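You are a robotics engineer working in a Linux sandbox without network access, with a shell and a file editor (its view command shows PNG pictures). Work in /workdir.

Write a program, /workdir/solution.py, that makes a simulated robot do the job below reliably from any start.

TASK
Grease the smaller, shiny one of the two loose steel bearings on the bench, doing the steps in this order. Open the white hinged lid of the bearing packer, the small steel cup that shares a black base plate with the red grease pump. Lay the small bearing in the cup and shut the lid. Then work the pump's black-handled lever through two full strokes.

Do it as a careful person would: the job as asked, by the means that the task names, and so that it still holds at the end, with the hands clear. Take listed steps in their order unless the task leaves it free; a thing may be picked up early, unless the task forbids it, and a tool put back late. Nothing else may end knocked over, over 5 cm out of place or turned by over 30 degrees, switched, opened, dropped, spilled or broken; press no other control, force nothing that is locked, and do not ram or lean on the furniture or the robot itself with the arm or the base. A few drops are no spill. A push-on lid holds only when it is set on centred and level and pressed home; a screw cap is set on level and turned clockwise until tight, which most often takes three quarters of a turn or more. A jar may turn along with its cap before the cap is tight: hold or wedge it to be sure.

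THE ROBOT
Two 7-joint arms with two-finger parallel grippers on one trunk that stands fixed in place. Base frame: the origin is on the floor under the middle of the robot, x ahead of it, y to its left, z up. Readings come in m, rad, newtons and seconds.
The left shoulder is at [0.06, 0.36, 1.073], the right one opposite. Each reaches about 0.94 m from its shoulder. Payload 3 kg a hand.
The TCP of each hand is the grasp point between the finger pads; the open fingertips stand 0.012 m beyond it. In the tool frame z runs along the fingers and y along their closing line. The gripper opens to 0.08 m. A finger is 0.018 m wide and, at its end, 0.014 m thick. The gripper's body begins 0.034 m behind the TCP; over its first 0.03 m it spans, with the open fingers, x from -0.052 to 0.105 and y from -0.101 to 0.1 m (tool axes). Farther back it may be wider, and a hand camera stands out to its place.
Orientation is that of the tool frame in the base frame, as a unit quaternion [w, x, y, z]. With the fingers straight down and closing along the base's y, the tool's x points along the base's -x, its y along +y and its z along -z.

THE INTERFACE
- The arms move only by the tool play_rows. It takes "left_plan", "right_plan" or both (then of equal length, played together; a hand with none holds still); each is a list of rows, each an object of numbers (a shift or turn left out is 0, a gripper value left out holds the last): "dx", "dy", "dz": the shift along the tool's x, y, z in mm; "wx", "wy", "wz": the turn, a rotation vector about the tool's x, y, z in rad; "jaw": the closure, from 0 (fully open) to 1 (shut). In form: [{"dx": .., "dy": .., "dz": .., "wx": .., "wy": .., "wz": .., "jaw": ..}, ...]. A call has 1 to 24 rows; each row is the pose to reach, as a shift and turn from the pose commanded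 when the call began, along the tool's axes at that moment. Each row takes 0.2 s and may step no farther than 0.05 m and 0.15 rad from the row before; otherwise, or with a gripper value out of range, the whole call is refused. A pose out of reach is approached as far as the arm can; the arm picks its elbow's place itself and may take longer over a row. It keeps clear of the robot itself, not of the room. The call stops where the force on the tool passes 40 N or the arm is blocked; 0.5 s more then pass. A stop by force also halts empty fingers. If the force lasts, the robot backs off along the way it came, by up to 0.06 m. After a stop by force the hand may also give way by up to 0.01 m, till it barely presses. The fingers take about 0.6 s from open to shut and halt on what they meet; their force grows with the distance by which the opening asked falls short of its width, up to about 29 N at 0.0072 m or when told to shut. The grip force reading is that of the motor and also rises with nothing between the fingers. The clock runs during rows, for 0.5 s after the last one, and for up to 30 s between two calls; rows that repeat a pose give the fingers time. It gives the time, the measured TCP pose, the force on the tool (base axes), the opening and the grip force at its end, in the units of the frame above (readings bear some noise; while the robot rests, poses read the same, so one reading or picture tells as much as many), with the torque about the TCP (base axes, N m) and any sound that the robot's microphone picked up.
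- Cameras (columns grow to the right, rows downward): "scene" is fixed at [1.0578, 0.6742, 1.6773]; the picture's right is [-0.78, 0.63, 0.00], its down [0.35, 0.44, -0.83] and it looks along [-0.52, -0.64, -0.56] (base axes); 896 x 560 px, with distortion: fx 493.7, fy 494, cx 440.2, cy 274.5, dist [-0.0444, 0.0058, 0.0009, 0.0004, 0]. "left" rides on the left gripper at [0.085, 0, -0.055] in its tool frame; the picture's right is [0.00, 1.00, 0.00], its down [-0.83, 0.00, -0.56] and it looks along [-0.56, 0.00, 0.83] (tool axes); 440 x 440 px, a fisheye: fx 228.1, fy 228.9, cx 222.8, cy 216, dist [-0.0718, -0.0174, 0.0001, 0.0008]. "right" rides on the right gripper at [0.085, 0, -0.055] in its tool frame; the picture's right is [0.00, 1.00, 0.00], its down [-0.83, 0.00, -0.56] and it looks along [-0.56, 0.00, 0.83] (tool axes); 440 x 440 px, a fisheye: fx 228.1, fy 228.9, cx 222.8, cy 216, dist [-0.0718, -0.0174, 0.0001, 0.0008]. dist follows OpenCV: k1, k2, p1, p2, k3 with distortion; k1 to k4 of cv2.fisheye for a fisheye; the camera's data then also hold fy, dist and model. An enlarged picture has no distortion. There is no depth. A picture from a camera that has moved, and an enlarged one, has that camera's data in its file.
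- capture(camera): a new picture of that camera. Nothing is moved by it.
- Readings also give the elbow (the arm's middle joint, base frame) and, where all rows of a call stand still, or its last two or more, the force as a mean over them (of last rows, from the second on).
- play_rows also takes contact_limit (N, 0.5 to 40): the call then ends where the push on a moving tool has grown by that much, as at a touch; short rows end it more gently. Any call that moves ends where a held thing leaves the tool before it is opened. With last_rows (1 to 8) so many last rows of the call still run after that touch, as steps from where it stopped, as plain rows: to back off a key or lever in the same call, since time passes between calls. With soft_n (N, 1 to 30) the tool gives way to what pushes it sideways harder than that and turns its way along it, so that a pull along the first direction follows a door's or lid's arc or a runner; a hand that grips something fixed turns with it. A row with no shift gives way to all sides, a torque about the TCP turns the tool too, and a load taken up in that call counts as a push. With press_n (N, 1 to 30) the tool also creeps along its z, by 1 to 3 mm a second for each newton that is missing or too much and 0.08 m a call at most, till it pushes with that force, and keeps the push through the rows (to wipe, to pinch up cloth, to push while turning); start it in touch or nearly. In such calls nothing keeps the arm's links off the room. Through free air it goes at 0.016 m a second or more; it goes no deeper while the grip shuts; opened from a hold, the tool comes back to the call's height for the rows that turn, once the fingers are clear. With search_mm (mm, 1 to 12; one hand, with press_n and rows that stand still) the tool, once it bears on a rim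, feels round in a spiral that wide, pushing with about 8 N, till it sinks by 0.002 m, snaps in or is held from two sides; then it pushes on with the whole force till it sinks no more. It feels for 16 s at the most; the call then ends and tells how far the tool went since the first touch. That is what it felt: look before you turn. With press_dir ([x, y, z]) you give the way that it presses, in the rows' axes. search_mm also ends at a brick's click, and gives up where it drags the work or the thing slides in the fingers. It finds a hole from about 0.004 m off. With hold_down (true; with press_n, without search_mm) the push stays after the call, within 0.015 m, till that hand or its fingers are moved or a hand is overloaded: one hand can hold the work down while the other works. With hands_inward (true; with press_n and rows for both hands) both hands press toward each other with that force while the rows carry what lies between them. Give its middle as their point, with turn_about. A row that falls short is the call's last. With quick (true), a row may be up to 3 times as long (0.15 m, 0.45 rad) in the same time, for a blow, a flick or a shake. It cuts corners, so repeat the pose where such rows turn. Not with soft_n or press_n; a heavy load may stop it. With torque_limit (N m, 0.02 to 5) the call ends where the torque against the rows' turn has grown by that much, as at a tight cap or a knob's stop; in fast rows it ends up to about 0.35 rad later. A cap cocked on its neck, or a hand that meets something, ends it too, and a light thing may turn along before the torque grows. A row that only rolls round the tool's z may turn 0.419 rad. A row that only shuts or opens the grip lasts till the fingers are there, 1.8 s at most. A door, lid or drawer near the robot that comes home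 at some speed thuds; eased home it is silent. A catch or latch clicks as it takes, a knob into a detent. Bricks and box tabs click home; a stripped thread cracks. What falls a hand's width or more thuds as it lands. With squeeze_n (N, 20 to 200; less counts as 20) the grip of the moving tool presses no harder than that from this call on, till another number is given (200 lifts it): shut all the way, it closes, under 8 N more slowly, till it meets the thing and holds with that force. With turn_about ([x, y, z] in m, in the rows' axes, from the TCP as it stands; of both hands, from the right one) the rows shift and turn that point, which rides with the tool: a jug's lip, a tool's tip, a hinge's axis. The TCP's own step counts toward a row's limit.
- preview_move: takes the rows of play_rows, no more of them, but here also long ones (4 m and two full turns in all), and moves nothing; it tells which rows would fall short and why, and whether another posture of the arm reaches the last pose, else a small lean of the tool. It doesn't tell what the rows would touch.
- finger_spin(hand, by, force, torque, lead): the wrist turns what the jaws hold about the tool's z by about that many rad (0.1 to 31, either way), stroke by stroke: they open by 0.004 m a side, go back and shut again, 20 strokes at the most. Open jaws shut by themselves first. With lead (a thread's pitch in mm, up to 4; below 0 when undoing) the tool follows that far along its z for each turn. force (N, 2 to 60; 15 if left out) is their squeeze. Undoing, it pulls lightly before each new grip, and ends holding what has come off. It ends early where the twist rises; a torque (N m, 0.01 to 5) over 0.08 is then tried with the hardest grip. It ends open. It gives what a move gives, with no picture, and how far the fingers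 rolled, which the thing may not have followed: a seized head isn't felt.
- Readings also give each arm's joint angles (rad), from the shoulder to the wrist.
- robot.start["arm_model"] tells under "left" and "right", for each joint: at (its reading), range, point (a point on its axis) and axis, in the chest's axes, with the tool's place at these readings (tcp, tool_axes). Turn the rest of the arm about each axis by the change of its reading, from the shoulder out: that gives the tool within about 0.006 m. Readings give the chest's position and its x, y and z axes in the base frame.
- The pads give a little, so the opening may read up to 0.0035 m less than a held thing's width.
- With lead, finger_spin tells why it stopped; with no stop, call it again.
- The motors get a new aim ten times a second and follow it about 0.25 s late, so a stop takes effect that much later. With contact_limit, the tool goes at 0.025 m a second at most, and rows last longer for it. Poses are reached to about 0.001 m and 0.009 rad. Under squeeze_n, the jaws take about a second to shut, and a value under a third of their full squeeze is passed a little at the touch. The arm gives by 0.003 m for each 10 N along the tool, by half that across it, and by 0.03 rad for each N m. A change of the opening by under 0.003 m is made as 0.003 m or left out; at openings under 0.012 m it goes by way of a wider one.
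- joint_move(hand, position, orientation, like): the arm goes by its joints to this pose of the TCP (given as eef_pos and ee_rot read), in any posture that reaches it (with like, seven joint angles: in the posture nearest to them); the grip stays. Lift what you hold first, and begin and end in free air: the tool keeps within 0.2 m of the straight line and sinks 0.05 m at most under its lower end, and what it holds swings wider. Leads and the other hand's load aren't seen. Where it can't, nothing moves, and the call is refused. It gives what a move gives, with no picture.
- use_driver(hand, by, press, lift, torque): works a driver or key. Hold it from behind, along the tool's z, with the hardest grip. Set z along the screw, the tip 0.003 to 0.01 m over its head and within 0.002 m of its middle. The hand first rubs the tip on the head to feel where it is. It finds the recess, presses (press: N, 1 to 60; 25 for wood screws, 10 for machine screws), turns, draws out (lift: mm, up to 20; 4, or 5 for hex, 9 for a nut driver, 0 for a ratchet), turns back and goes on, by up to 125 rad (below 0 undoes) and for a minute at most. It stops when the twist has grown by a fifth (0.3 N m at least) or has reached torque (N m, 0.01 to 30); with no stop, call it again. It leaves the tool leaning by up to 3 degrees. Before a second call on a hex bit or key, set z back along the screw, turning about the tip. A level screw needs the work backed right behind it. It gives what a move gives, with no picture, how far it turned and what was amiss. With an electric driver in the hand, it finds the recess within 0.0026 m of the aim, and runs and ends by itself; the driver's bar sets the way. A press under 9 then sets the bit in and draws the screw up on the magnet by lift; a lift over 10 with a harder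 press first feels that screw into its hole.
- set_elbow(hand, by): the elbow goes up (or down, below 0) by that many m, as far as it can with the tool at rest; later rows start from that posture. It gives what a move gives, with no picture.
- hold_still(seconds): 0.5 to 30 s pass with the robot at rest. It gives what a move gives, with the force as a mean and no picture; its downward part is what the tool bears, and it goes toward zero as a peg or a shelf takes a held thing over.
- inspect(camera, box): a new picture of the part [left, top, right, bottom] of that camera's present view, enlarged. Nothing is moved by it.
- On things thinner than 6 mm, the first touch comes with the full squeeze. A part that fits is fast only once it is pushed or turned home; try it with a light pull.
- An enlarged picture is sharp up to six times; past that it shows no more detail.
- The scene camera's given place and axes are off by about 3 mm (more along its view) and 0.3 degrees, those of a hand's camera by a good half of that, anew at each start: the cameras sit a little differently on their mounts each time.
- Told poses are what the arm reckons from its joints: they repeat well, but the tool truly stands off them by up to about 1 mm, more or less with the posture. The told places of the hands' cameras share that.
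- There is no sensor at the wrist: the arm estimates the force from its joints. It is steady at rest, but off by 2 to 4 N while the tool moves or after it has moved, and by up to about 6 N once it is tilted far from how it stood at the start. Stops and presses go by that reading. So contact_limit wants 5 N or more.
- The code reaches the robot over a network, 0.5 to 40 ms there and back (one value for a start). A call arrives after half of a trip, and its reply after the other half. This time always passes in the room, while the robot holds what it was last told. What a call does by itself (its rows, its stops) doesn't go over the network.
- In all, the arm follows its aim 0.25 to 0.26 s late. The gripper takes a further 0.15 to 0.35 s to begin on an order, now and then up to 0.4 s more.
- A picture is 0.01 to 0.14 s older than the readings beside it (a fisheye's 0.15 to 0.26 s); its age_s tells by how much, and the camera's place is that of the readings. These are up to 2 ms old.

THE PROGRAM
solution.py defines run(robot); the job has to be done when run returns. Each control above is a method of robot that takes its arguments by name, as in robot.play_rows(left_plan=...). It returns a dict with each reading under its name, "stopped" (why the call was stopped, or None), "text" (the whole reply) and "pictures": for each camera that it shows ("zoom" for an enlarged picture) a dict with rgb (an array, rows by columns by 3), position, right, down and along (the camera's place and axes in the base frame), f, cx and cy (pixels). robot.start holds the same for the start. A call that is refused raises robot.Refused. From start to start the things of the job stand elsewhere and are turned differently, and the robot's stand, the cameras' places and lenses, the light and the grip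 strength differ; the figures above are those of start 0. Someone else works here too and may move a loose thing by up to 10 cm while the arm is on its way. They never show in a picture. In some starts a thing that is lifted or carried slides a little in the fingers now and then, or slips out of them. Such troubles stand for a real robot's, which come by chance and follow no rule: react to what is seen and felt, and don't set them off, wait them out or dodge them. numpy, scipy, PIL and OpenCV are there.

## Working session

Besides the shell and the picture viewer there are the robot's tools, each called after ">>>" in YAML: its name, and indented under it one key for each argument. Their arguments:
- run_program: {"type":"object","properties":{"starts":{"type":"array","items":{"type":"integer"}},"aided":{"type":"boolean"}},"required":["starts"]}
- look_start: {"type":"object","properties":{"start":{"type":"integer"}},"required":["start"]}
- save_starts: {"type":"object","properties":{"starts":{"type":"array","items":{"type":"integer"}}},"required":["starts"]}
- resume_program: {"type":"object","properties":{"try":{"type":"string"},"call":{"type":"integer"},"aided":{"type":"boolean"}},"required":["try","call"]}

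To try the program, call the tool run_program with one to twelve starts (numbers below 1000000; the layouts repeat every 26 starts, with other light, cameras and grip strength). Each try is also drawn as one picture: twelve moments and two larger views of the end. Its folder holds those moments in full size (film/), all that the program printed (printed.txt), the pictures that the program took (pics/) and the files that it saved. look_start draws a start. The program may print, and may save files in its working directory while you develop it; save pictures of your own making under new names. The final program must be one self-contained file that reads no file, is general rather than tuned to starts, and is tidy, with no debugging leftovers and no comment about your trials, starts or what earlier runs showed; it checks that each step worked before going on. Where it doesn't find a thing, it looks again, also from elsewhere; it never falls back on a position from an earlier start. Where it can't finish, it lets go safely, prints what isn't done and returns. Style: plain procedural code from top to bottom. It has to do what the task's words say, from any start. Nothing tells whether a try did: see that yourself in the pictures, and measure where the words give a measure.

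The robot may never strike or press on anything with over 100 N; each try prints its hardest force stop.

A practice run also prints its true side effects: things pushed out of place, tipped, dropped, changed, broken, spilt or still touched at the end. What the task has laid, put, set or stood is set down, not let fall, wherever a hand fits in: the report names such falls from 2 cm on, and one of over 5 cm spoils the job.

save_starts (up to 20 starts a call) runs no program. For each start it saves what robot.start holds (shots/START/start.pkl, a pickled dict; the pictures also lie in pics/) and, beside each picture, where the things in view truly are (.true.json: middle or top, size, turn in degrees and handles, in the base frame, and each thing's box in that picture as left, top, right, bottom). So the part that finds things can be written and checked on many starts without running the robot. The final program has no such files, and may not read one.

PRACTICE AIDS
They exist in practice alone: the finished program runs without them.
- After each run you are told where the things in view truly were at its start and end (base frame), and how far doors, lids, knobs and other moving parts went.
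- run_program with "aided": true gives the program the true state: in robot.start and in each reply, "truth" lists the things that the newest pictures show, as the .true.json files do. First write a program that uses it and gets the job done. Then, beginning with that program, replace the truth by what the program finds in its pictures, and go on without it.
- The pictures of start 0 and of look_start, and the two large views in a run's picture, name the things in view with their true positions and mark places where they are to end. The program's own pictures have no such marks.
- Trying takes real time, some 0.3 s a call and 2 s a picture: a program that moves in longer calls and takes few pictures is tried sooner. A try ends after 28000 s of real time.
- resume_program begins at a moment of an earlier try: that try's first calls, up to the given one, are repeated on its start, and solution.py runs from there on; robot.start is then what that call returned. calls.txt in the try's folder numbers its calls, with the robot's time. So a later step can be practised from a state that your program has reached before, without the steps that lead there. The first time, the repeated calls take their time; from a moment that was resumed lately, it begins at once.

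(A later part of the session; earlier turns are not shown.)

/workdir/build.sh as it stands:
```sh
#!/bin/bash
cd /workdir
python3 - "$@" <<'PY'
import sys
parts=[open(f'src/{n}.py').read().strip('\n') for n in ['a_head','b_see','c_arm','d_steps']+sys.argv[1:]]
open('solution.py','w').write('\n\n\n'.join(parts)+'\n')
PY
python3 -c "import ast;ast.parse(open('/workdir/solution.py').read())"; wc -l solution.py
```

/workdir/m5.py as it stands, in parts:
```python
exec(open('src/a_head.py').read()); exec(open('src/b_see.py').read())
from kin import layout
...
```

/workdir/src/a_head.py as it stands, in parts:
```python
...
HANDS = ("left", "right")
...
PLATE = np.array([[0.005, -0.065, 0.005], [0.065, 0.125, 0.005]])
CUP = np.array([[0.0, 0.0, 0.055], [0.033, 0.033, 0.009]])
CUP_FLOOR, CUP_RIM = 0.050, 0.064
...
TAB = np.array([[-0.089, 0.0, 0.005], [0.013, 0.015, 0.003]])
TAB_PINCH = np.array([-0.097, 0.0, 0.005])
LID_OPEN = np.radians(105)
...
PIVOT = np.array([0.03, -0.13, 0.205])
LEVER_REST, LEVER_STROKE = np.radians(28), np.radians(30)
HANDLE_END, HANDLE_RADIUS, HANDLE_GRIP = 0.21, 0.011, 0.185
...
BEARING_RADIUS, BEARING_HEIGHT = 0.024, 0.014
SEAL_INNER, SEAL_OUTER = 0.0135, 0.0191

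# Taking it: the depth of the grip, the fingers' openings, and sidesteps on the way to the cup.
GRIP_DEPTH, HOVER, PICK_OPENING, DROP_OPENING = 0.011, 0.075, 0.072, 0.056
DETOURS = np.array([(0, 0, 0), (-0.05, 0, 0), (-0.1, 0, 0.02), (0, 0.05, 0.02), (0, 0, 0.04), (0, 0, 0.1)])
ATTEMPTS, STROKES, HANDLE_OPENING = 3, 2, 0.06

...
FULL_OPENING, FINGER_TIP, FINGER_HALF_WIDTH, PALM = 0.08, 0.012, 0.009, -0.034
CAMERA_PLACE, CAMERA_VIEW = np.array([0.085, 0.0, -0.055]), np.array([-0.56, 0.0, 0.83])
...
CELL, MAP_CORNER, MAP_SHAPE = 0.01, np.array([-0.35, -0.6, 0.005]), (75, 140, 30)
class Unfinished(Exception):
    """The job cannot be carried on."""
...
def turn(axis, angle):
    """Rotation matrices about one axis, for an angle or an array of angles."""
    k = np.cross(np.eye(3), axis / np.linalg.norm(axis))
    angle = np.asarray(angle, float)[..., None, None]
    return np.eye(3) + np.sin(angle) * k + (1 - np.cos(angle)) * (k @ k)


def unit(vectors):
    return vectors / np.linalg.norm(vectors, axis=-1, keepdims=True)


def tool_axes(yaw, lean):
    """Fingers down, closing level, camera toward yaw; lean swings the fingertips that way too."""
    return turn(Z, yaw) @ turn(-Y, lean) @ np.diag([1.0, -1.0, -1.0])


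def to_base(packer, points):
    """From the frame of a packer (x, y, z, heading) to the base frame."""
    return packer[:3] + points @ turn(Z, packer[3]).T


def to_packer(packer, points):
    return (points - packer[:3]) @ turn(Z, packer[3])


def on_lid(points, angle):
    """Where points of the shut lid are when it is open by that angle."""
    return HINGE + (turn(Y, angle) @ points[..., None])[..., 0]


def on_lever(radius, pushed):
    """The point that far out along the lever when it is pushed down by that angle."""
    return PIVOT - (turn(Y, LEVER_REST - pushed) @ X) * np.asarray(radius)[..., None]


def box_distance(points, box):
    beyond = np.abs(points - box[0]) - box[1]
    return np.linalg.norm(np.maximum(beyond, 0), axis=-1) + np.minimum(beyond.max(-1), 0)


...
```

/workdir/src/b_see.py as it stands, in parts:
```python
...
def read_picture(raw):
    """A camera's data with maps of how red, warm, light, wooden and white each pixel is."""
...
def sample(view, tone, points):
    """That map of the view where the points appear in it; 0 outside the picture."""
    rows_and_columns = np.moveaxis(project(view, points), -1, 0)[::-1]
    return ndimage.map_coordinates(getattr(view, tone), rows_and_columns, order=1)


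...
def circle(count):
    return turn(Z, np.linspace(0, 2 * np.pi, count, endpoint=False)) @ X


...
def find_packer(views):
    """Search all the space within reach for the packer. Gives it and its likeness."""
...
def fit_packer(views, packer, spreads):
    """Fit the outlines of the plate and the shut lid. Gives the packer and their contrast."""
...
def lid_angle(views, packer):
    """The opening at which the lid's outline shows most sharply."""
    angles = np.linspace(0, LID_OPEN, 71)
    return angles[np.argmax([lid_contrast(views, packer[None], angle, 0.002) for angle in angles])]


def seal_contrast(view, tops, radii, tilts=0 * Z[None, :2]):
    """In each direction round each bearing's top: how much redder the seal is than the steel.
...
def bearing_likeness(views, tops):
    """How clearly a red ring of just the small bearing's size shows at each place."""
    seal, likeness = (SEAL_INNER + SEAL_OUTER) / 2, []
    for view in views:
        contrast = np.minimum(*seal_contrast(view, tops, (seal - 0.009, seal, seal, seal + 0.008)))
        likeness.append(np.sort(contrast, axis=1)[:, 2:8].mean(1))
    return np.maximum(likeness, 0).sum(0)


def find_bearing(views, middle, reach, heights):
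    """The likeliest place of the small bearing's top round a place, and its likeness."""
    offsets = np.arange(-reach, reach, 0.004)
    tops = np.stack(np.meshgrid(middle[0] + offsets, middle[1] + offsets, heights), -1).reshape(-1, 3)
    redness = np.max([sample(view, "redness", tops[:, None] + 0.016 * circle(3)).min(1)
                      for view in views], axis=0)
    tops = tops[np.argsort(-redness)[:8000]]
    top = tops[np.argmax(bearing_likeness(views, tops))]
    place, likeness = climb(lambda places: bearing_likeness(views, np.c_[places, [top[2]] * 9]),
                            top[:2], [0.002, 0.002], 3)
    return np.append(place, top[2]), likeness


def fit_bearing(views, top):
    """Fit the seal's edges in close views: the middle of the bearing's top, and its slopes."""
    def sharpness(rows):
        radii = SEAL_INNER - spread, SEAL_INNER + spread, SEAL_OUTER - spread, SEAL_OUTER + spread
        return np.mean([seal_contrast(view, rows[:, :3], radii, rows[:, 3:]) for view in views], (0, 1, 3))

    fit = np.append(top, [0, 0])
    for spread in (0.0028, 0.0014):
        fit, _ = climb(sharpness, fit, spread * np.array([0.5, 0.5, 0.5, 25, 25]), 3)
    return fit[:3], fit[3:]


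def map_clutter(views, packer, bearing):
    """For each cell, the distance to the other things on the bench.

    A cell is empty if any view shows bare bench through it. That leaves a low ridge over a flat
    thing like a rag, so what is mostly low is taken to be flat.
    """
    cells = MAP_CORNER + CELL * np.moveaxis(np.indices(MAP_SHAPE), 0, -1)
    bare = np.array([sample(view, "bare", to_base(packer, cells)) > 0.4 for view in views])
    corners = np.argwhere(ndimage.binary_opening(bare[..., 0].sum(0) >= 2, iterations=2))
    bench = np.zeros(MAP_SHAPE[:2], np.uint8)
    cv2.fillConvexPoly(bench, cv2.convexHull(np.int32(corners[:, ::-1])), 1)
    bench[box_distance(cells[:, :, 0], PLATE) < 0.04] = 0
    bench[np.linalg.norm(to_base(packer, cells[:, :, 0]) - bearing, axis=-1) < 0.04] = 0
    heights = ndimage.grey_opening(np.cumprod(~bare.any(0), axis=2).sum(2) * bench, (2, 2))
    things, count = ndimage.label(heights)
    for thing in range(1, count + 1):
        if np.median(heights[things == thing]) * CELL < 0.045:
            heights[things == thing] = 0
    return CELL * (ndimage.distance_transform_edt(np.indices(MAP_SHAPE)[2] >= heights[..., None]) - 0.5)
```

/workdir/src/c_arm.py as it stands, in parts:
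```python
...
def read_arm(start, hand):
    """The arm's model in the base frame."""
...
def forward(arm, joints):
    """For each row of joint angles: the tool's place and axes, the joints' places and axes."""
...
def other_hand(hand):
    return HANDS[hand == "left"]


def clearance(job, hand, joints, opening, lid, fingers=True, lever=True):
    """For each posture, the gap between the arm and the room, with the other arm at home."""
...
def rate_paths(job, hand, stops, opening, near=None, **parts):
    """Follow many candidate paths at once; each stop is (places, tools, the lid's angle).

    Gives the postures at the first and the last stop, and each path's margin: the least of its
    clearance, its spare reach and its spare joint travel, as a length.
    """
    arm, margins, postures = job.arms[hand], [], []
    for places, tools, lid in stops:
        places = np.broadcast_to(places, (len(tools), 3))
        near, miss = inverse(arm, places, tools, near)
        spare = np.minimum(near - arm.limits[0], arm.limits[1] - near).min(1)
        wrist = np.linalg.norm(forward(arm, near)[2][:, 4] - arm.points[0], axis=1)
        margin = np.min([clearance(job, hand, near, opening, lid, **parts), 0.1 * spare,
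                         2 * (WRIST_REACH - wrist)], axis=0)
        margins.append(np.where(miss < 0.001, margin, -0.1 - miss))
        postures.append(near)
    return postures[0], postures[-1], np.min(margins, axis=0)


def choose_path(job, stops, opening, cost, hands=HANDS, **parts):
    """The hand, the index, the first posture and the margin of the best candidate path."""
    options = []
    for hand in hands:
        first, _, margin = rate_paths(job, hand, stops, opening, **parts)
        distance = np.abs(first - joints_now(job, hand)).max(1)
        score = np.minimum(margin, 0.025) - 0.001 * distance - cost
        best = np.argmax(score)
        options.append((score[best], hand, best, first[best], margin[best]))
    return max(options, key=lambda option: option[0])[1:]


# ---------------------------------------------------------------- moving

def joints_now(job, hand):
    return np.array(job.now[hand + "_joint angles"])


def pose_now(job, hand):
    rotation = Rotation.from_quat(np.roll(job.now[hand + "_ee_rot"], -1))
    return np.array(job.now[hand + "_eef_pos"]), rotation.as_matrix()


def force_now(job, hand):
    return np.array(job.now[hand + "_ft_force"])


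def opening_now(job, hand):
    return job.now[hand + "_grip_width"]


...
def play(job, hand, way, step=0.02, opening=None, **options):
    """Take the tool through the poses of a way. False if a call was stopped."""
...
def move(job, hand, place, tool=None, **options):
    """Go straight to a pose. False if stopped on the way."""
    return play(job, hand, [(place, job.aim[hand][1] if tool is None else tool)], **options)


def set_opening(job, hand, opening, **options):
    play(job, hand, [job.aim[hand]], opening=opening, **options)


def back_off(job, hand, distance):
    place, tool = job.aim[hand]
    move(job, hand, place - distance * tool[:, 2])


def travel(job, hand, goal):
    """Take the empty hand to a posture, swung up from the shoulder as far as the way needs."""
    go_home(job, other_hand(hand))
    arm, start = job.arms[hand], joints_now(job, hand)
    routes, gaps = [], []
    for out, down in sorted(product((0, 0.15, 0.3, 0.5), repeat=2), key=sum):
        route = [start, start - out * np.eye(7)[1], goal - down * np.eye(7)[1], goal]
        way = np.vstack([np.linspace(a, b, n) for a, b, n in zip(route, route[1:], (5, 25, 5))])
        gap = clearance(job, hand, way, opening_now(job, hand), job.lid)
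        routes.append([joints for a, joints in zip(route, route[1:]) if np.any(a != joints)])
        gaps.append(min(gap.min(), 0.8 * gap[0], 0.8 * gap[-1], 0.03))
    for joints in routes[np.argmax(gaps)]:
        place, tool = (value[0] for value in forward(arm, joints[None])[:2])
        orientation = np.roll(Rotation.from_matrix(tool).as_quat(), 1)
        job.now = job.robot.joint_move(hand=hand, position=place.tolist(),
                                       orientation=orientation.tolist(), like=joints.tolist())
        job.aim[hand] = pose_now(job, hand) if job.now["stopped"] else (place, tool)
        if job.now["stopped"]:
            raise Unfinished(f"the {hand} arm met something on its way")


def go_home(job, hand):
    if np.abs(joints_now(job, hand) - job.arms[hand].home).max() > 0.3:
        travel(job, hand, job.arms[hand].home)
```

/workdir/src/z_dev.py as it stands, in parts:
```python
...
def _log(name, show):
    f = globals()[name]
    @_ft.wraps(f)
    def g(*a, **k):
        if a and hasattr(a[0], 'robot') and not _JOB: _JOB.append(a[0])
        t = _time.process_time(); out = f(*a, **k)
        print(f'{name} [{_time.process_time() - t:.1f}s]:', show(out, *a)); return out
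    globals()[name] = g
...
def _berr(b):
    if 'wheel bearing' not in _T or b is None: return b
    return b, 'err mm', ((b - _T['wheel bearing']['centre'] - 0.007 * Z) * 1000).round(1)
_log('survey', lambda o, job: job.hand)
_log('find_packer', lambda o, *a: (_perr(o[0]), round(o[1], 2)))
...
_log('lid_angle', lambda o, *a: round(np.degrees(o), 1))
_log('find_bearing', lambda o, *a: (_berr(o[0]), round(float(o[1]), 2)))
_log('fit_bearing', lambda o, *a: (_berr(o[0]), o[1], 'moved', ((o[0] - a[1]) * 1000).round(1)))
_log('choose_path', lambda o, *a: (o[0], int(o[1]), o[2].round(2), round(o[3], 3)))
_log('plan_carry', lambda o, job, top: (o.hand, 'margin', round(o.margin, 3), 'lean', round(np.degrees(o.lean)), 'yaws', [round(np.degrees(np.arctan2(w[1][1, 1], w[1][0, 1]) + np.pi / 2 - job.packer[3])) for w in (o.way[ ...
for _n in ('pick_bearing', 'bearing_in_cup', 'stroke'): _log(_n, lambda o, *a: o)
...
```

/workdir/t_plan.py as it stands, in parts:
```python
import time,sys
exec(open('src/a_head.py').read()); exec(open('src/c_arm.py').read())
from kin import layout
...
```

View /workdir/view/a.png

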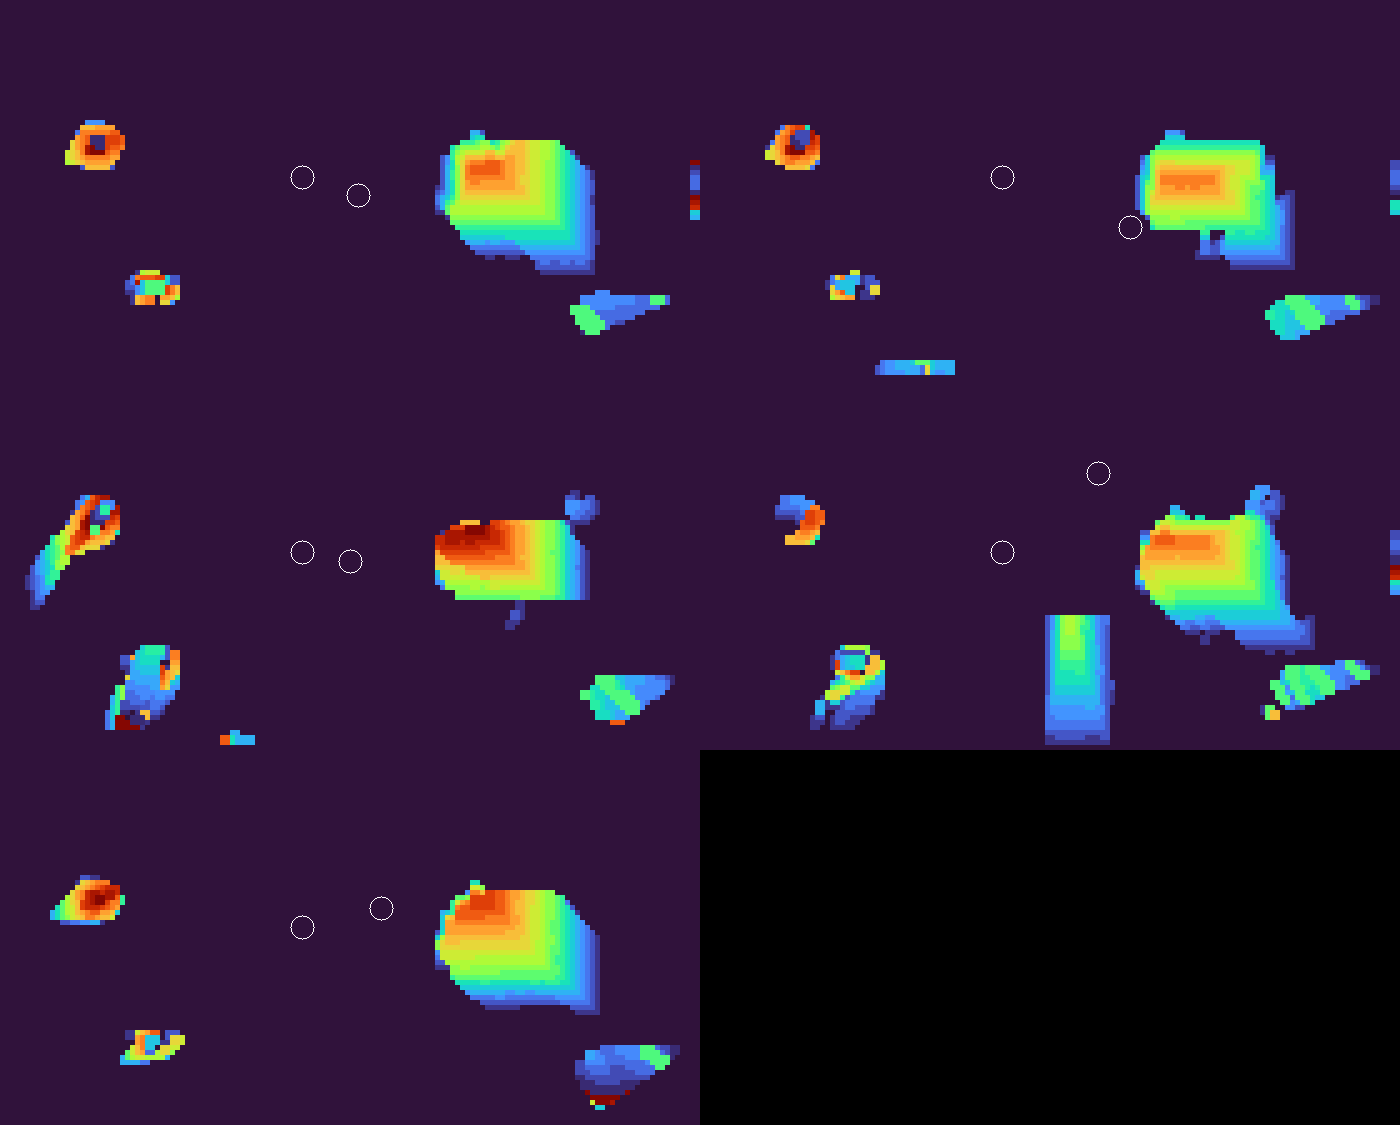

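```bash
cd /workdir; python3 - <<'EOF'
s=open('src/b_see.py').read()
s=s.replace('''    heights = ndimage.grey_opening(np.cumprod(~bare.any(0), axis=2).sum(2) * bench, (2, 2))
''','''    filled = ndimage.grey_closing(np.uint8(~bare.any(0)), (1, 1, 5)) & ~bare[..., :1].any(0)
    heights = ndimage.grey_opening(np.cumprod(filled, axis=2).sum(2) * bench, (2, 2))
''').replace("* CELL < 0.045:","* CELL < 0.055:")
a=s.index("def find_bearing"); b=s.index("def fit_bearing")
s=s[:a]+'''def resting_top(packer, places):
    """The top of a bearing that lies at each place: on the bench, the plate, the rim or in the cup."""
    level = to_packer(packer, np.c_[places, np.zeros(len(places))]) * [1, 1, 0]
    off_cup, on_plate = np.abs(level).max(1), box_distance(level + PLATE[0, 2] * Z, PLATE) < 0
    floor = np.select([off_cup < 0.01, off_cup < CUP[1, 0], on_plate], [CUP_FLOOR, CUP_RIM, 2 * PLATE[1, 2]])
    return np.c_[places, packer[2] + floor + BEARING_HEIGHT]


def find_bearing(views, packer, middle, reach):
    """The top of the small bearing if it shows within reach of a place, else None."""
    offsets = np.mgrid[-reach:reach:0.004, -reach:reach:0.004].reshape(2, -1).T
    tops = resting_top(packer, middle[:2] + offsets)
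    redness = np.max([sample(view, "redness", tops[:, None] + SEAL_MIDDLE * circle(3)).min(1)
                      for view in views], axis=0)
    tops = tops[np.argsort(-redness)[:8000]]
    place, likeness = climb(lambda places: bearing_likeness(views, resting_top(packer, places)),
                            tops[np.argmax(bearing_likeness(views, tops)), :2], [0.002, 0.002], 3)
    return resting_top(packer, place[None])[0] if likeness > BEARING_SEEN else None


'''+s[b:]
s=s.replace('''    seal, likeness = (SEAL_INNER + SEAL_OUTER) / 2, []
    for view in views:
        contrast = np.minimum(*seal_contrast(view, tops, (seal - 0.009, seal, seal, seal + 0.008)))
''','''    radii, likeness = SEAL_MIDDLE + np.array([-0.009, 0, 0, 0.008]), []
    for view in views:
        contrast = np.minimum(*seal_contrast(view, tops, radii))
''')
open('src/b_see.py','w').write(s)

s=open('src/a_head.py').read()
s=s.replace("SEAL_INNER, SEAL_OUTER = 0.0135, 0.0191","SEAL_INNER, SEAL_MIDDLE, SEAL_OUTER = 0.0135, 0.0163, 0.0191\nBEARING_SEEN = 0.1")
s=s.replace("ATTEMPTS, STROKES, HANDLE_OPENING = 3, 2, 0.06","ATTEMPTS, STROKES, TAB_OPENING, HANDLE_OPENING = 3, 2, 0.052, 0.06")
open('src/a_head.py','w').write(s)

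s=open('src/c_arm.py').read()
a=s.index("def choose_path"); b=s.index("# ---------------------------------------------------------------- moving")
s=s[:a]+'''def risk(margin):
    return 0.03 * np.exp(-margin / 0.007)


def choose_path(job, stops, opening, costs, hands=HANDS, **parts):
    """The hand, the index, the first posture and the margin of the best candidate path."""
    options = []
    for hand in hands:
        first, margins = rate_paths(job, hand, stops, opening, **parts)
        totals = costs + risk(margins) + 0.001 * np.abs(first - joints_now(job, hand)).max(1)
        best = np.argmin(totals)
        options.append((totals[best], hand, best, first[best], margins[best]))
    return min(options, key=lambda option: option[0])[1:]


'''+s[b:]
s=s.replace("return postures[0], postures[-1], np.min(margins, axis=0)","return postures[0], np.min(margins, axis=0)")
s=s.replace('''    Gives the postures at the first and the last stop, and each path's margin: the least of its
    clearance, its spare reach and its spare joint travel, as a length.''','''    Gives each path's first posture and its margin: the least of its clearance, its spare reach
    and its spare joint travel, as a length.''')
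a=s.index("def back_off")
s=s[:a]+'''def back_off(job, hand, distance):
    place, tool = job.aim[hand]
    move(job, hand, place - distance * tool[:, 2], step=0.01)


def move_joints(job, hand, joints):
    """Go to a posture by the joints. False if that was refused."""
    place, tool = (values[0] for values in forward(job.arms[hand], joints[None])[:2])
    orientation = np.roll(Rotation.from_matrix(tool).as_quat(), 1)
    try:
        job.now = job.robot.joint_move(hand=hand, position=place.tolist(),
                                       orientation=orientation.tolist(), like=joints.tolist())
    except job.robot.Refused:
        return False
    job.aim[hand] = pose_now(job, hand) if job.now["stopped"] else (place, tool)
    if job.now["stopped"]:
        raise Unfinished(f"the {hand} arm met something on its way")
    return True


def travel(job, hand, goal):
    """Take the empty hand to a posture, swung up from the shoulder as far as the way needs."""
    start, lift = joints_now(job, hand), -np.eye(7)[1]
    routes, costs = [], []
    for out, down in product((0, 0.15, 0.3, 0.5), repeat=2):
        route = [start, start + out * lift, goal + down * lift, goal]
        way = np.vstack([np.linspace(a, b, n) for a, b, n in zip(route, route[1:], (6, 30, 6))])
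        gaps = clearance(job, hand, way, opening_now(job, hand), job.lid)
        wanted = np.full(len(way), 0.04)
        for end in (0, -1):
            wanted = np.minimum(wanted, gaps[end] + 0.05 * np.abs(way - way[end]).max(1))
        routes.append(route)
        costs.append(max(np.max(wanted - gaps), 0) + 0.003 * (out + down))
    route = routes[np.argmin(costs)]
    for a, b in zip(route, route[1:]):
        if np.any(a != b) and not move_joints(job, hand, b):
            if not all(move_joints(job, hand, joints) for joints in np.linspace(a, b, 6)[1:]):
                raise Unfinished(f"the {hand} arm found no way to its work")


def go_home(job, hand):
    if np.abs(joints_now(job, hand) - job.arms[hand].home).max() > 0.3:
        travel(job, hand, job.arms[hand].home)


def reach(job, hand, posture, opening):
    """Get the other arm out of the way, set the fingers and take up a posture."""
    go_home(job, other_hand(hand))
    set_opening(job, hand, opening)
    travel(job, hand, posture)
'''
open('src/c_arm.py','w').write(s)
EOF
cat > src/d_steps.py <<'EOF'
# ---------------------------------------------------------------- looking

def look(job, camera):
    if camera in HANDS:
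        job.now = job.robot.hold_still(seconds=0.5)
    return read_picture(job.robot.capture(camera=camera)["pictures"][camera])


def look_from(job, eye, target):
    """A list with the view from one place of the packer's frame at another; empty if out of reach."""
    eye, target = to_base(job.packer, np.array([eye, target], float))
    yaws, leans = np.radians(np.mgrid[-60:61:15, 0:76:7.5].reshape(2, -1))
    tools = tool_axes(job.packer[3] + yaws, leans)
    off_axis = np.arccos(tools @ unit(CAMERA_VIEW) @ unit(target - eye))
    hand, _, posture, margin = choose_path(job, [(eye - tools @ CAMERA_PLACE, tools, job.lid)], FULL_OPENING,
                                           0.02 * off_axis ** 2 + 0.005 * np.abs(yaws), [job.hand])
    if margin < 0.015:
        return []
    reach(job, hand, posture, FULL_OPENING)
    return [look(job, hand)]


def look_around(job):
    """Views of the packer and the bench beside it from several sides, one after the other."""
    for eye, target in LOOKOUTS:
        yield from look_from(job, eye, target)


def search_packer(job):
    """Find the packer; failing that, swing the hands' cameras to either side and look again."""
    views = [read_picture(raw) for raw in job.robot.start["pictures"].values()]
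    for swing in (0.5, -0.5, None):
        packer, likeness = find_packer(views)
        if likeness > 0.55:
            return fit_packer(views, packer, (0.008, 0.004))[0], views
        if swing is None:
            raise Unfinished("the bearing packer was not found")
        views = [look(job, "scene")]
        for hand in HANDS:
            place, tool = job.aim[hand]
            move(job, hand, place, turn(Z, swing) @ tool)
            views.append(look(job, hand))
            move(job, hand, place, tool)


def survey(job):
    """Find the packer, map what else stands near it and measure it from close by."""
    job.packer, job.views = search_packer(job)
    job.clutter = map_clutter(job.views, job.packer, job.packer[:3])
    free_side = to_base(job.packer, 0.1 * Y)
    job.hand = min(HANDS, key=lambda hand: np.linalg.norm(job.arms[hand].points[0] - free_side))
    close = list(look_around(job))
    if len(close) < 2:
        raise Unfinished("the bearing packer is out of reach")
    job.packer, contrast = fit_packer(close, job.packer, (0.004, 0.002))
    if contrast < 0.12:
        raise Unfinished("the bearing packer could not be measured")
    job.lid = lid_angle(close, job.packer)
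    job.views += close


# ---------------------------------------------------------------- the lid

def tab_places(job, angles):
    return to_base(job.packer, on_lid(TAB_PINCH, angles))


def ease_lid(job, hand, tool, angles):
    """Take the pinched lid on in small steps until it bears against its stop."""
    for place in tab_places(job, angles):
        onward = unit(place - job.aim[hand][0])
        if not move(job, hand, place, tool, step=0.001) or force_now(job, hand) @ onward < -LID_PUSH:
            break


def swing_lid(job, goal):
    """Pinch the lid's tab from its sides, take it round the hinge to its stop and let go."""
    yaws, leans = np.radians(np.mgrid[0:181:180, -70:71:5].reshape(2, -1))
    tools = tool_axes(job.packer[3] + yaws, leans)
    angles = np.linspace(job.lid, goal, 8)
    tabs = tab_places(job, angles)
    stops = [(tabs[0] - 0.05 * tools[..., 2], tools, job.lid), *zip(tabs, [tools] * 8, angles),
             (tabs[-1] - 0.06 * tools[..., 2], tools, goal)]
    costs = 0.008 * np.abs(leans - 0.8) + 0.003 * yaws
    hand, best, posture, margin = choose_path(job, stops, TAB_OPENING, costs, fingers=False)
    if margin < 0:
        raise Unfinished("the lid is out of reach")

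    reach(job, hand, posture, TAB_OPENING)
    tool, way = tools[best], 1 if goal > 0 else -1
    if move(job, hand, tabs[0], tool, contact_limit=10):
        set_opening(job, hand, 0.0, squeeze_n=20)
        nearly = sorted((job.lid, goal - 0.12 * way))[goal > 0]
        if abs(opening_now(job, hand) - 2 * TAB[1, 1]) < 0.005 and play(
                job, hand, [(tab, tool) for tab in tab_places(job, np.linspace(job.lid, nearly, 24))]):
            ease_lid(job, hand, tool, np.arange(nearly, goal + 0.1 * way, 0.02 * way)[1:])
        job.aim[hand] = pose_now(job, hand)
        set_opening(job, hand, TAB_OPENING, squeeze_n=200)
    back_off(job, hand, 0.06)
    return hand


def set_lid(job, goal, slack):
    """Swing the lid until it is seen to stay at that opening."""
    for _ in range(ATTEMPTS):
        views = [look(job, swing_lid(job, goal))]
        job.lid = lid_angle(views, job.packer)
        if abs(job.lid - goal) > slack:
            job.lid = lid_angle(views + list(look_around(job)), job.packer)
        if abs(job.lid - goal) <= slack:
            return
    raise Unfinished(f"the lid stays at {np.degrees(job.lid):.0f} degrees")


def open_lid(job):
    set_lid(job, LID_OPEN, np.radians(8))


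def shut_lid(job):
    set_lid(job, 0.0, np.radians(2))


# ---------------------------------------------------------------- the bearing

def search_bearing(job):
    """Look for the small bearing with all cameras, and then from other places."""
    views, elsewhere = [look(job, camera) for camera in ("scene", *HANDS)], look_around(job)
    while views:
        top = find_bearing(views, job.packer, job.packer, 0.7)
        if top is not None:
            return top
        views = list(islice(elsewhere, 1))
    raise Unfinished("the small bearing was not found")


def locate_bearing(job):
    """Find the small bearing, and look down on it to see how much room it has."""
    top = search_bearing(job)
    below = to_packer(job.packer, top)
    views = look_from(job, below + [0.02, 0, 0.29], below)
    closer = find_bearing(views, job.packer, top, 0.12) if views else None
    top = top if closer is None else closer
    job.views += views
    job.clutter = map_clutter(job.views, job.packer, top)
    return top


def finger_drop(leans):
    """How far the lowest corner of the fingers lies under the TCP."""
    return FINGER_TIP * np.cos(leans) + FINGER_HALF_WIDTH * np.abs(np.sin(leans))


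def plan_carry(job, top):
    """Choose a hand and a way to pick the bearing up and take it, level, to above the cup."""
    leans, yaws = np.radians(np.mgrid[-22.5:46:7.5, -180:180:15].reshape(2, -1))
    yaws += job.packer[3]
    tools = tool_axes(yaws, leans)
    picks = top + (finger_drop(leans) - GRIP_DEPTH)[:, None] * Z
    drops = to_base(job.packer, (finger_drop(leans) + CUP_RIM)[:, None] * Z)
    detours = np.tile(DETOURS @ turn(Z, job.packer[3]).T, (PAIRS, 1))
    plans = []
    for hand in HANDS:
        stops = [(picks + rise * Z, tools, job.lid) for rise in (HOVER, HOVER / 2, 0)]
        hovers, at_pick = rate_paths(job, hand, stops, PICK_OPENING)
        at_drop = rate_paths(job, hand, [(drops, tools, job.lid)], DROP_OPENING, fingers=False)[1]

        # Pair each grip with each release of the same lean, and keep the most promising pairs.
        pick, drop = np.nonzero(leans[:, None] == leans)
        swings = (yaws[drop] - yaws[pick] + np.pi) % (2 * np.pi) - np.pi
        costs = (risk(at_pick[pick]) + risk(at_drop[drop]) + 0.002 * np.abs(swings)
                 + 0.008 * np.abs(leans[pick] - 0.35) + 0.003 * (hand != job.hand)
                 + 0.001 * np.abs(hovers[pick] - joints_now(job, hand)).max(1))
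        kept = np.repeat(np.argsort(costs)[:PAIRS], len(DETOURS))
        pick, drop, swings, costs = pick[kept], drop[kept], swings[kept], costs[kept]

        starts, ends = picks[pick] + HOVER * Z, drops[drop] + OVER_CUP * Z
        stops = [(starts + share * (ends - starts) + np.sin(np.pi * share) * detours,
                  tool_axes(yaws[pick] + share * swings, leans[pick]), job.lid)
                 for share in np.linspace(0, 1, 13)]
        on_way = rate_paths(job, hand, stops, DROP_OPENING, near=hovers[pick])[1]
        costs += risk(on_way) + 0.02 * np.linalg.norm(detours, axis=1)
        best = np.argmin(costs)
        plans.append(SimpleNamespace(
            cost=costs[best], margin=min(at_pick[pick[best]], at_drop[drop[best]], on_way[best]),
            hand=hand, posture=hovers[pick[best]], fingers=finger_drop(leans[pick[best]]),
            way=[(places[best], axes[best]) for places, axes, _ in stops]))
    return min(plans, key=lambda plan: plan.cost)


def holds_bearing(job, hand):
    return abs(opening_now(job, hand) - 2 * BEARING_RADIUS) < 0.008


def pick_bearing(job, plan, top):
    """Come down on the bearing, checking on the way that it still lies there, and grip it."""
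    hand = plan.hand
    reach(job, hand, plan.posture, PICK_OPENING)
    for above in (0.025, 0.0):
        top = find_bearing([look(job, hand)], job.packer, top, 0.016)
        if top is None:
            break
        place = top + (plan.fingers - GRIP_DEPTH + above) * Z
        move(job, hand, place, step=0.004, contact_limit=8)
        if np.linalg.norm(pose_now(job, hand)[0] - place) > 0.006:
            break
    else:
        set_opening(job, hand, 0.0)
        if holds_bearing(job, hand):
            return True
        set_opening(job, hand, PICK_OPENING)
    move(job, hand, *plan.way[0])
    return False


def put_back(job, plan, grip_pose):
    """Go back along the carrying way and set the bearing down where it was taken."""
    here = job.aim[plan.hand][0]
    nearest = np.argmin([np.linalg.norm(place - here) for place, _ in plan.way])
    play(job, plan.hand, plan.way[nearest::-1])
    move(job, plan.hand, *grip_pose, step=0.004, contact_limit=8)
    set_opening(job, plan.hand, PICK_OPENING)
    move(job, plan.hand, *plan.way[0])


def lower_into_cup(job, plan):
    """Centre the held bearing by sight and lower it until the fingers are just over the rim."""
    hand = plan.hand
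    for above in (0.012, 0.0015):
        place, views = job.aim[hand][0], [look(job, hand)]
        top = fit_bearing(views, place + (GRIP_DEPTH - plan.fingers) * Z)
        if top is None:
            return False
        place = place + (job.packer[:3] - top) * [1, 1, 0]
        move(job, hand, place, step=0.002)
        place[2] = job.packer[2] + CUP_RIM + plan.fingers + above
        move(job, hand, place, step=0.002, contact_limit=6)
        if not holds_bearing(job, hand):
            return False
    return pose_now(job, hand)[0][2] - place[2] < 0.004


def carry_bearing(job, plan):
    """Take the gripped bearing to the cup and let it go there; if that fails, put it back."""
    hand, grip_pose = plan.hand, job.aim[plan.hand]
    if play(job, hand, plan.way) and holds_bearing(job, hand) and lower_into_cup(job, plan):
        set_opening(job, hand, DROP_OPENING)
        move(job, hand, *plan.way[-1], step=0.01)
    elif holds_bearing(job, hand):
        put_back(job, plan, grip_pose)
    else:
        move(job, hand, job.aim[hand][0] + OVER_CUP * Z, contact_limit=8)


def bearing_in_cup(job, hand):
    """Whether the hand's camera shows the bearing lying flat on the floor of the cup."""
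    views, seat = [look(job, hand)], to_base(job.packer, (CUP_FLOOR + BEARING_HEIGHT) * Z)
    top = find_bearing(views, job.packer, seat, 0.012)
    top = None if top is None else fit_bearing(views, top)
    return top is not None and np.all(np.abs(to_packer(job.packer, top) - to_packer(job.packer, seat))
                                      < [0.01, 0.01, 0.0045])


def lay_bearing(job):
    for _ in range(3 * ATTEMPTS):
        top = locate_bearing(job)
        if np.linalg.norm((top - job.packer[:3])[:2]) < 0.012 and look_from(job, *CUP_LOOKOUT):
            if bearing_in_cup(job, job.hand):
                return
        plan = plan_carry(job, top)
        if plan.margin < -0.008:
            raise Unfinished("there is no room to take the small bearing")
        if pick_bearing(job, plan, top):
            carry_bearing(job, plan)
            if bearing_in_cup(job, plan.hand):
                return
    raise Unfinished("the small bearing could not be got into the cup")


# ---------------------------------------------------------------- the lever

def handle_pose(packer, yaw, lean, pushed):
    """The pose that pinches the handle with its end against the palm, so that it cannot creep."""
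    slant = LEVER_REST + lean * np.cos(yaw)
    depth = -PALM - (HANDLE_END - HANDLE_GRIP) * np.sin(slant) - HANDLE_RADIUS * np.cos(slant)
    tool = turn(Y, -pushed) @ tool_axes(yaw, lean)
    place = on_lever(HANDLE_GRIP, pushed) + depth[..., None] * tool[..., 2]
    return to_base(packer, place), turn(Z, packer[3]) @ tool


def lever_angle(job, hand, grip):
    """How far the lever is pushed down, going by the hand that holds it."""
    (out, _, up), (rest_out, _, rest_up) = (
        to_packer(job.packer, place) - PIVOT
        for place in (pose_now(job, hand)[0], handle_pose(job.packer, *grip, 0.0)[0]))
    return np.arctan2(rest_up, -rest_out) - np.arctan2(up, -out)


def holds_handle(job, hand):
    return HANDLE_RADIUS < opening_now(job, hand) < 2.5 * HANDLE_RADIUS


def swing_lever(job, hand, grip, angles, **options):
    return play(job, hand, [handle_pose(job.packer, *grip, pushed) for pushed in angles], **options)


def stroke(job, hand, grip):
    """Push the lever down until its stop is felt and raise it again. True for a full stroke."""
    pushed, nudge = 0.9 * LEVER_STROKE, np.radians(0.8)
    going = swing_lever(job, hand, grip, np.linspace(0, pushed, 16))
    deepest = lever_angle(job, hand, grip)
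    while going and pushed < 1.6 * LEVER_STROKE:
        pushed += nudge
        going = swing_lever(job, hand, grip, [pushed], step=0.0012)
        gain = lever_angle(job, hand, grip) - deepest
        deepest += max(gain, 0)
        going = going and (gain > 0.45 * nudge or deepest < 0.93 * LEVER_STROKE)
    full = holds_handle(job, hand) and deepest > 0.93 * LEVER_STROKE
    swing_lever(job, hand, grip, np.linspace(deepest, -0.005, 16))
    return full and lever_angle(job, hand, grip) < 0.04 * LEVER_STROKE


def work_lever(job):
    """Take the lever by its handle, work it through the strokes and let go."""
    yaws, leans = np.radians(np.mgrid[0:181:180, -10:11:5].reshape(2, -1))
    places, tools = handle_pose(job.packer, yaws, leans, 0.0)
    stops = [(places - 0.06 * tools[..., 2], tools, job.lid)]
    stops += [(*handle_pose(job.packer, yaws, leans, share * LEVER_STROKE), job.lid) for share in (0, 0.5, 1)]
    costs, strokes = 0.02 * np.abs(leans * np.cos(yaws) - 0.09), 0
    for _ in range(ATTEMPTS):
        hand, best, posture, margin = choose_path(job, stops, HANDLE_OPENING, costs, lever=False)
        if margin < 0:
            raise Unfinished("the lever is out of reach")
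        reach(job, hand, posture, HANDLE_OPENING)
        move(job, hand, places[best], tools[best], step=0.004, contact_limit=12)
        set_opening(job, hand, 0.0)
        while strokes < STROKES and holds_handle(job, hand) and stroke(job, hand, (yaws[best], leans[best])):
            strokes += 1
        set_opening(job, hand, HANDLE_OPENING)
        back_off(job, hand, 0.06)
        if strokes == STROKES:
            return
    raise Unfinished(f"the lever made only {strokes} full strokes")


# ---------------------------------------------------------------- the job

def run(robot):
    job = SimpleNamespace(robot=robot, now=robot.start, packer=None, lid=0.0)
    job.arms = {hand: read_arm(robot.start, hand) for hand in HANDS}
    job.aim = {hand: pose_now(job, hand) for hand in HANDS}
    steps = [(survey, "find the packer"), (open_lid, "open the lid"),
             (lay_bearing, "lay the small bearing in the cup"), (shut_lid, "shut the lid"),
             (work_lever, "work the lever through two strokes")]
    try:
        while steps:
            steps[0][0](job)
            steps.pop(0)
        print("The bearing is greased.")
    except (Unfinished, robot.Refused) as trouble:
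        print(f"Stopped, as {trouble}. Not done: {', '.join(name for _, name in steps)}.")
    try:
        for hand in HANDS if job.packer is not None else ():
            go_home(job, hand)
    except (Unfinished, robot.Refused) as trouble:
        print(f"The arms are not back at rest, as {trouble}.")
EOF
python3 - <<'EOF'
s=open('/workdir/src/b_see.py').read()
s=s.replace('''"""Fit the seal's edges in close views: the middle of the bearing's top, and its slopes."""''','''"""The middle of the bearing's top from its seal's edges in close views; None if they are faint."""''')
s=s.replace('''        fit, _ = climb(sharpness''','''        fit, sharpest = climb(sharpness''').replace("    return fit[:3], fit[3:]\n","    return fit[:3] if sharpest > BEARING_SEEN else None\n")
open('/workdir/src/b_see.py','w').write(s)
s=open('/workdir/src/a_head.py').read()
s=s.replace("GRIP_DEPTH, HOVER, PICK_OPENING, DROP_OPENING = 0.011, 0.075, 0.072, 0.056","GRIP_DEPTH, HOVER, OVER_CUP, PICK_OPENING, DROP_OPENING = 0.011, 0.075, 0.035, 0.072, 0.056\nPAIRS, LID_PUSH = 40, 9.0\nLOOKOUTS = (((-0.06, 0.20, 0.30), (0, 0.10, 0)), ((0.02, 0.05, 0.28), (0, -0.02, 0)),\n            ((-0.14, 0.04, 0.24), (0, -0.02, 0)))\nCUP_LOOKOUT = ((-0.04, 0.04, 0.24), (0, 0, CUP_RIM))")
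open('/workdir/src/a_head.py','w').write(s)
s=open('/workdir/src/z_dev.py').read()
s=s.replace("_log('find_bearing', lambda o, *a: (_berr(o[0]), round(float(o[1]), 2)))","_log('find_bearing', lambda o, *a: (_berr(o), _LAST[0]))")
s=s.replace("_log('fit_bearing', lambda o, *a: (_berr(o[0]), o[1], 'moved', ((o[0] - a[1]) * 1000).round(1)))","_log('fit_bearing', lambda o, *a: (_berr(o), 'moved', ((_LAST[1][:3] - a[1]) * 1000).round(1), 'tilt', _LAST[1][3:].round(2), _LAST[0]))")
s=s.replace("'lean', round(np.degrees(o.lean))","'lean', round(np.degrees(np.arcsin(o.way[0][1][2, 0])))")
s=s.replace("_log('survey'","""_LAST = [0, 0]; _climb = climb
def climb(*a):
    o = _climb(*a); _LAST[:] = round(float(o[1]), 2), o[0]; return o
_log('survey'""")
open('/workdir/src/z_dev.py','w').write(s)
EOF
./build.sh z_dev; python3 -m pyflakes solution.py 2>/dev/null | head
```

```text
1011 solution.py
```

>>> run_program:
  starts: [1,4,21,23]
  aided: true

```text
start 1: the program ran to its end; ended at 25 s after 17 calls; force stops 0; side effects: packer lid is still touched; picture: runs/012_start1/film.png
truly, at the start (base frame, m): bearing packer lid middle [0.747, 0.02, 0.974], turned to -0.0 degrees (shut 0.0, open 105.0); wheel bearing middle [0.768, 0.117, 0.907], turned -18.0 degrees; packer cup top [0.75, 0.02, 0.95], turned -90.0 degrees; grease pump lever middle [0.653, -0.11, 1.172], turned to -0.0 degrees (shut 0.0, open 30.0)
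truly, at the end (base frame, m): bearing packer lid middle [0.747, 0.02, 0.974], turned to 0.0 degrees (shut 0.0, open 105.0); wheel bearing middle [0.768, 0.117, 0.907], turned -18.0 degrees; packer cup top [0.75, 0.02, 0.95], turned -90.0 degrees; grease pump lever middle [0.653, -0.11, 1.172], turned to -0.0 degrees (shut 0.0, open 30.0); plug drawer middle [0.729, 0.153, 0.781], slid to 0.0 (shut 0.0, open 0.312); bearing heater switch middle [0.665, 0.36, 0.93], turned to -0.0 degrees (shut 0.0, open 50.0); grey rag middle [1.01, 0.166, 0.901], its own corners [[1.142, 0.104, 0.901], [1.141, 0.107, 0.903], [0.882, 0.108, 0.903], [0.88, 0.106, 0.901]], 55% lying open; spray bottle middle [0.97, -0.27, 1.035], turned -90.0 degrees; spray bottle trigger middle [0.97, -0.233, 1.125], turned to -0.0 degrees (shut 0.0, open 20.0); fuel bottle middle [0.69, -0.39, 0.99], turned -90.0 degrees; fuel bottle cap middle [0.69, -0.39, 1.089], turned -90.0 degrees
truly, parts that move: bearing packer lid turns from 0 (shut) to 105 (open) degrees: -0 at the start, -0 to -0 on the way, 0 at the end; grease pump lever turns from 0 (shut) to 30 (open) degrees: -0 at the start, -0 to -0 on the way, -0 at the end; bearing heater switch turns from 0 (shut) to 50 (open) degrees: -0 at the start, -0 to -0 on the way, -0 at the end; plug drawer slides from 0 (shut) to 312 (open) mm: 0 at the start, 0 to 0 on the way, 0 at the end; spray bottle trigger turns from 0 (shut) to 20 (open) degrees: -0 at the start, -0 to -0 on the way, -0 at the end

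start 4: the program ran to its end; ended at 33 s after 18 calls; force stops 0; side effects: packer lid is still touched; picture: runs/012_start4/film.png
truly, at the start (base frame, m): bearing packer lid middle [0.747, 0.07, 0.974], turned to -0.0 degrees (shut 0.0, open 105.0); wheel bearing middle [0.851, 0.325, 0.907], turned 85.0 degrees; packer cup top [0.75, 0.07, 0.95], turned -90.0 degrees; grease pump lever middle [0.653, -0.06, 1.172], turned to -0.0 degrees (shut 0.0, open 30.0)
truly, at the end (base frame, m): bearing packer lid middle [0.747, 0.07, 0.974], turned to -0.0 degrees (shut 0.0, open 105.0); wheel bearing middle [0.851, 0.325, 0.907], turned 85.0 degrees; packer cup top [0.75, 0.07, 0.95], turned -90.0 degrees; grease pump lever middle [0.653, -0.06, 1.172], turned to -0.0 degrees (shut 0.0, open 30.0); plug drawer middle [0.729, 0.203, 0.781], slid to 0.0 (shut 0.0, open 0.312); bearing heater switch middle [0.665, 0.41, 0.93], turned to -0.0 degrees (shut 0.0, open 50.0); grey rag middle [1.01, 0.216, 0.901], its own corners [[1.142, 0.154, 0.901], [1.141, 0.157, 0.903], [0.882, 0.158, 0.903], [0.88, 0.156, 0.901]], 55% lying open; spray bottle middle [0.97, -0.22, 1.035], turned -90.0 degrees; spray bottle trigger middle [0.97, -0.183, 1.125], turned to -0.0 degrees (shut 0.0, open 20.0); fuel bottle middle [0.69, -0.34, 0.99], turned -90.0 degrees; fuel bottle cap middle [0.69, -0.34, 1.089], turned -90.0 degrees
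truly, parts that move: bearing packer lid turns from 0 (shut) to 105 (open) degrees: -0 at the start, -0 to -0 on the way, -0 at the end; grease pump lever turns from 0 (shut) to 30 (open) degrees: -0 at the start, -0 to -0 on the way, -0 at the end; plug drawer slides from 0 (shut) to 312 (open) mm: 0 at the start, 0 to 0 on the way, 0 at the end; bearing heater switch turns from 0 (shut) to 50 (open) degrees: -0 at the start, -0 to -0 on the way, -0 at the end; spray bottle trigger turns from 0 (shut) to 20 (open) degrees: -0 at the start, -0 to -0 on the way, -0 at the end

start 21: the program ran to its end; ended at 24 s after 13 calls; force stops 0; side effects: none; picture: runs/012_start21/film.png
truly, at the start (base frame, m): bearing packer lid middle [0.847, 0.02, 0.974], turned to -0.0 degrees (shut 0.0, open 105.0); wheel bearing middle [0.741, -0.039, 0.907], turned 12.0 degrees; packer cup top [0.85, 0.02, 0.95], turned -90.0 degrees; grease pump lever middle [0.753, -0.11, 1.172], turned to -0.0 degrees (shut 0.0, open 30.0)
truly, at the end (base frame, m): bearing packer lid middle [0.847, 0.02, 0.974], turned to -0.0 degrees (shut 0.0, open 105.0); wheel bearing middle [0.741, -0.039, 0.907], turned 12.0 degrees; packer cup top [0.85, 0.02, 0.95], turned -90.0 degrees; grease pump lever middle [0.753, -0.11, 1.172], turned to -0.0 degrees (shut 0.0, open 30.0)
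truly, parts that move: bearing packer lid turns from 0 (shut) to 105 (open) degrees: -0 at the start, -0 to -0 on the way, -0 at the end; grease pump lever turns from 0 (shut) to 30 (open) degrees: -0 at the start, -0 to -0 on the way, -0 at the end; bearing heater switch turns from 0 (shut) to 50 (open) degrees: -0 at the start, -0 to -0 on the way, -0 at the end; plug drawer slides from 0 (shut) to 312 (open) mm: 0 at the start, 0 to 0 on the way, 0 at the end

start 23: the program ran to its end; ended at 24 s after 17 calls; force stops 0; side effects: packer lid is still touched; picture: runs/012_start23/film.png
truly, at the start (base frame, m): bearing packer lid middle [0.684, -0.514, 0.974], turned to -0.0 degrees (shut 0.0, open 105.0); wheel bearing middle [0.771, -0.377, 0.907], turned -171.0 degrees; packer cup top [0.686, -0.516, 0.95], turned -135.0 degrees; grease pump lever middle [0.526, -0.54, 1.172], turned to -0.0 degrees (shut 0.0, open 30.0)
truly, at the end (base frame, m): bearing packer lid middle [0.684, -0.514, 0.974], turned to 0.1 degrees (shut 0.0, open 105.0); wheel bearing middle [0.771, -0.377, 0.907], turned -171.0 degrees; packer cup top [0.686, -0.516, 0.95], turned -135.0 degrees; grease pump lever middle [0.526, -0.54, 1.172], turned to -0.0 degrees (shut 0.0, open 30.0); plug drawer middle [0.765, -0.407, 0.781], slid to 0.0 (shut 0.0, open 0.312); bearing heater switch middle [0.866, -0.215, 0.93], turned to -0.0 degrees (shut 0.0, open 50.0); grey rag middle [0.973, -0.596, 0.901], its own corners [[1.022, -0.734, 0.901], [1.024, -0.731, 0.903], [0.841, -0.547, 0.903], [0.839, -0.547, 0.901]], 55% lying open; spray bottle middle [0.636, -0.877, 1.035], turned -135.0 degrees; spray bottle trigger middle [0.662, -0.851, 1.125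], turned to -0.0 degrees (shut 0.0, open 20.0); fuel bottle middle [0.354, -0.764, 0.99], turned -135.0 degrees; fuel bottle cap middle [0.354, -0.764, 1.089], turned -135.0 degrees
truly, parts that move: bearing packer lid turns from 0 (shut) to 105 (open) degrees: -0 at the start, -0 to 0.1 on the way, 0.1 at the end; grease pump lever turns from 0 (shut) to 30 (open) degrees: -0 at the start, -0 to -0 on the way, -0 at the end; bearing heater switch turns from 0 (shut) to 50 (open) degrees: -0 at the start, -0 to -0 on the way, -0 at the end; plug drawer slides from 0 (shut) to 312 (open) mm: 0 at the start, 0 to 0 on the way, 0 at the end; spray bottle trigger turns from 0 (shut) to 20 (open) degrees: -0 at the start, -0 to -0 on the way, -0 at the end
```

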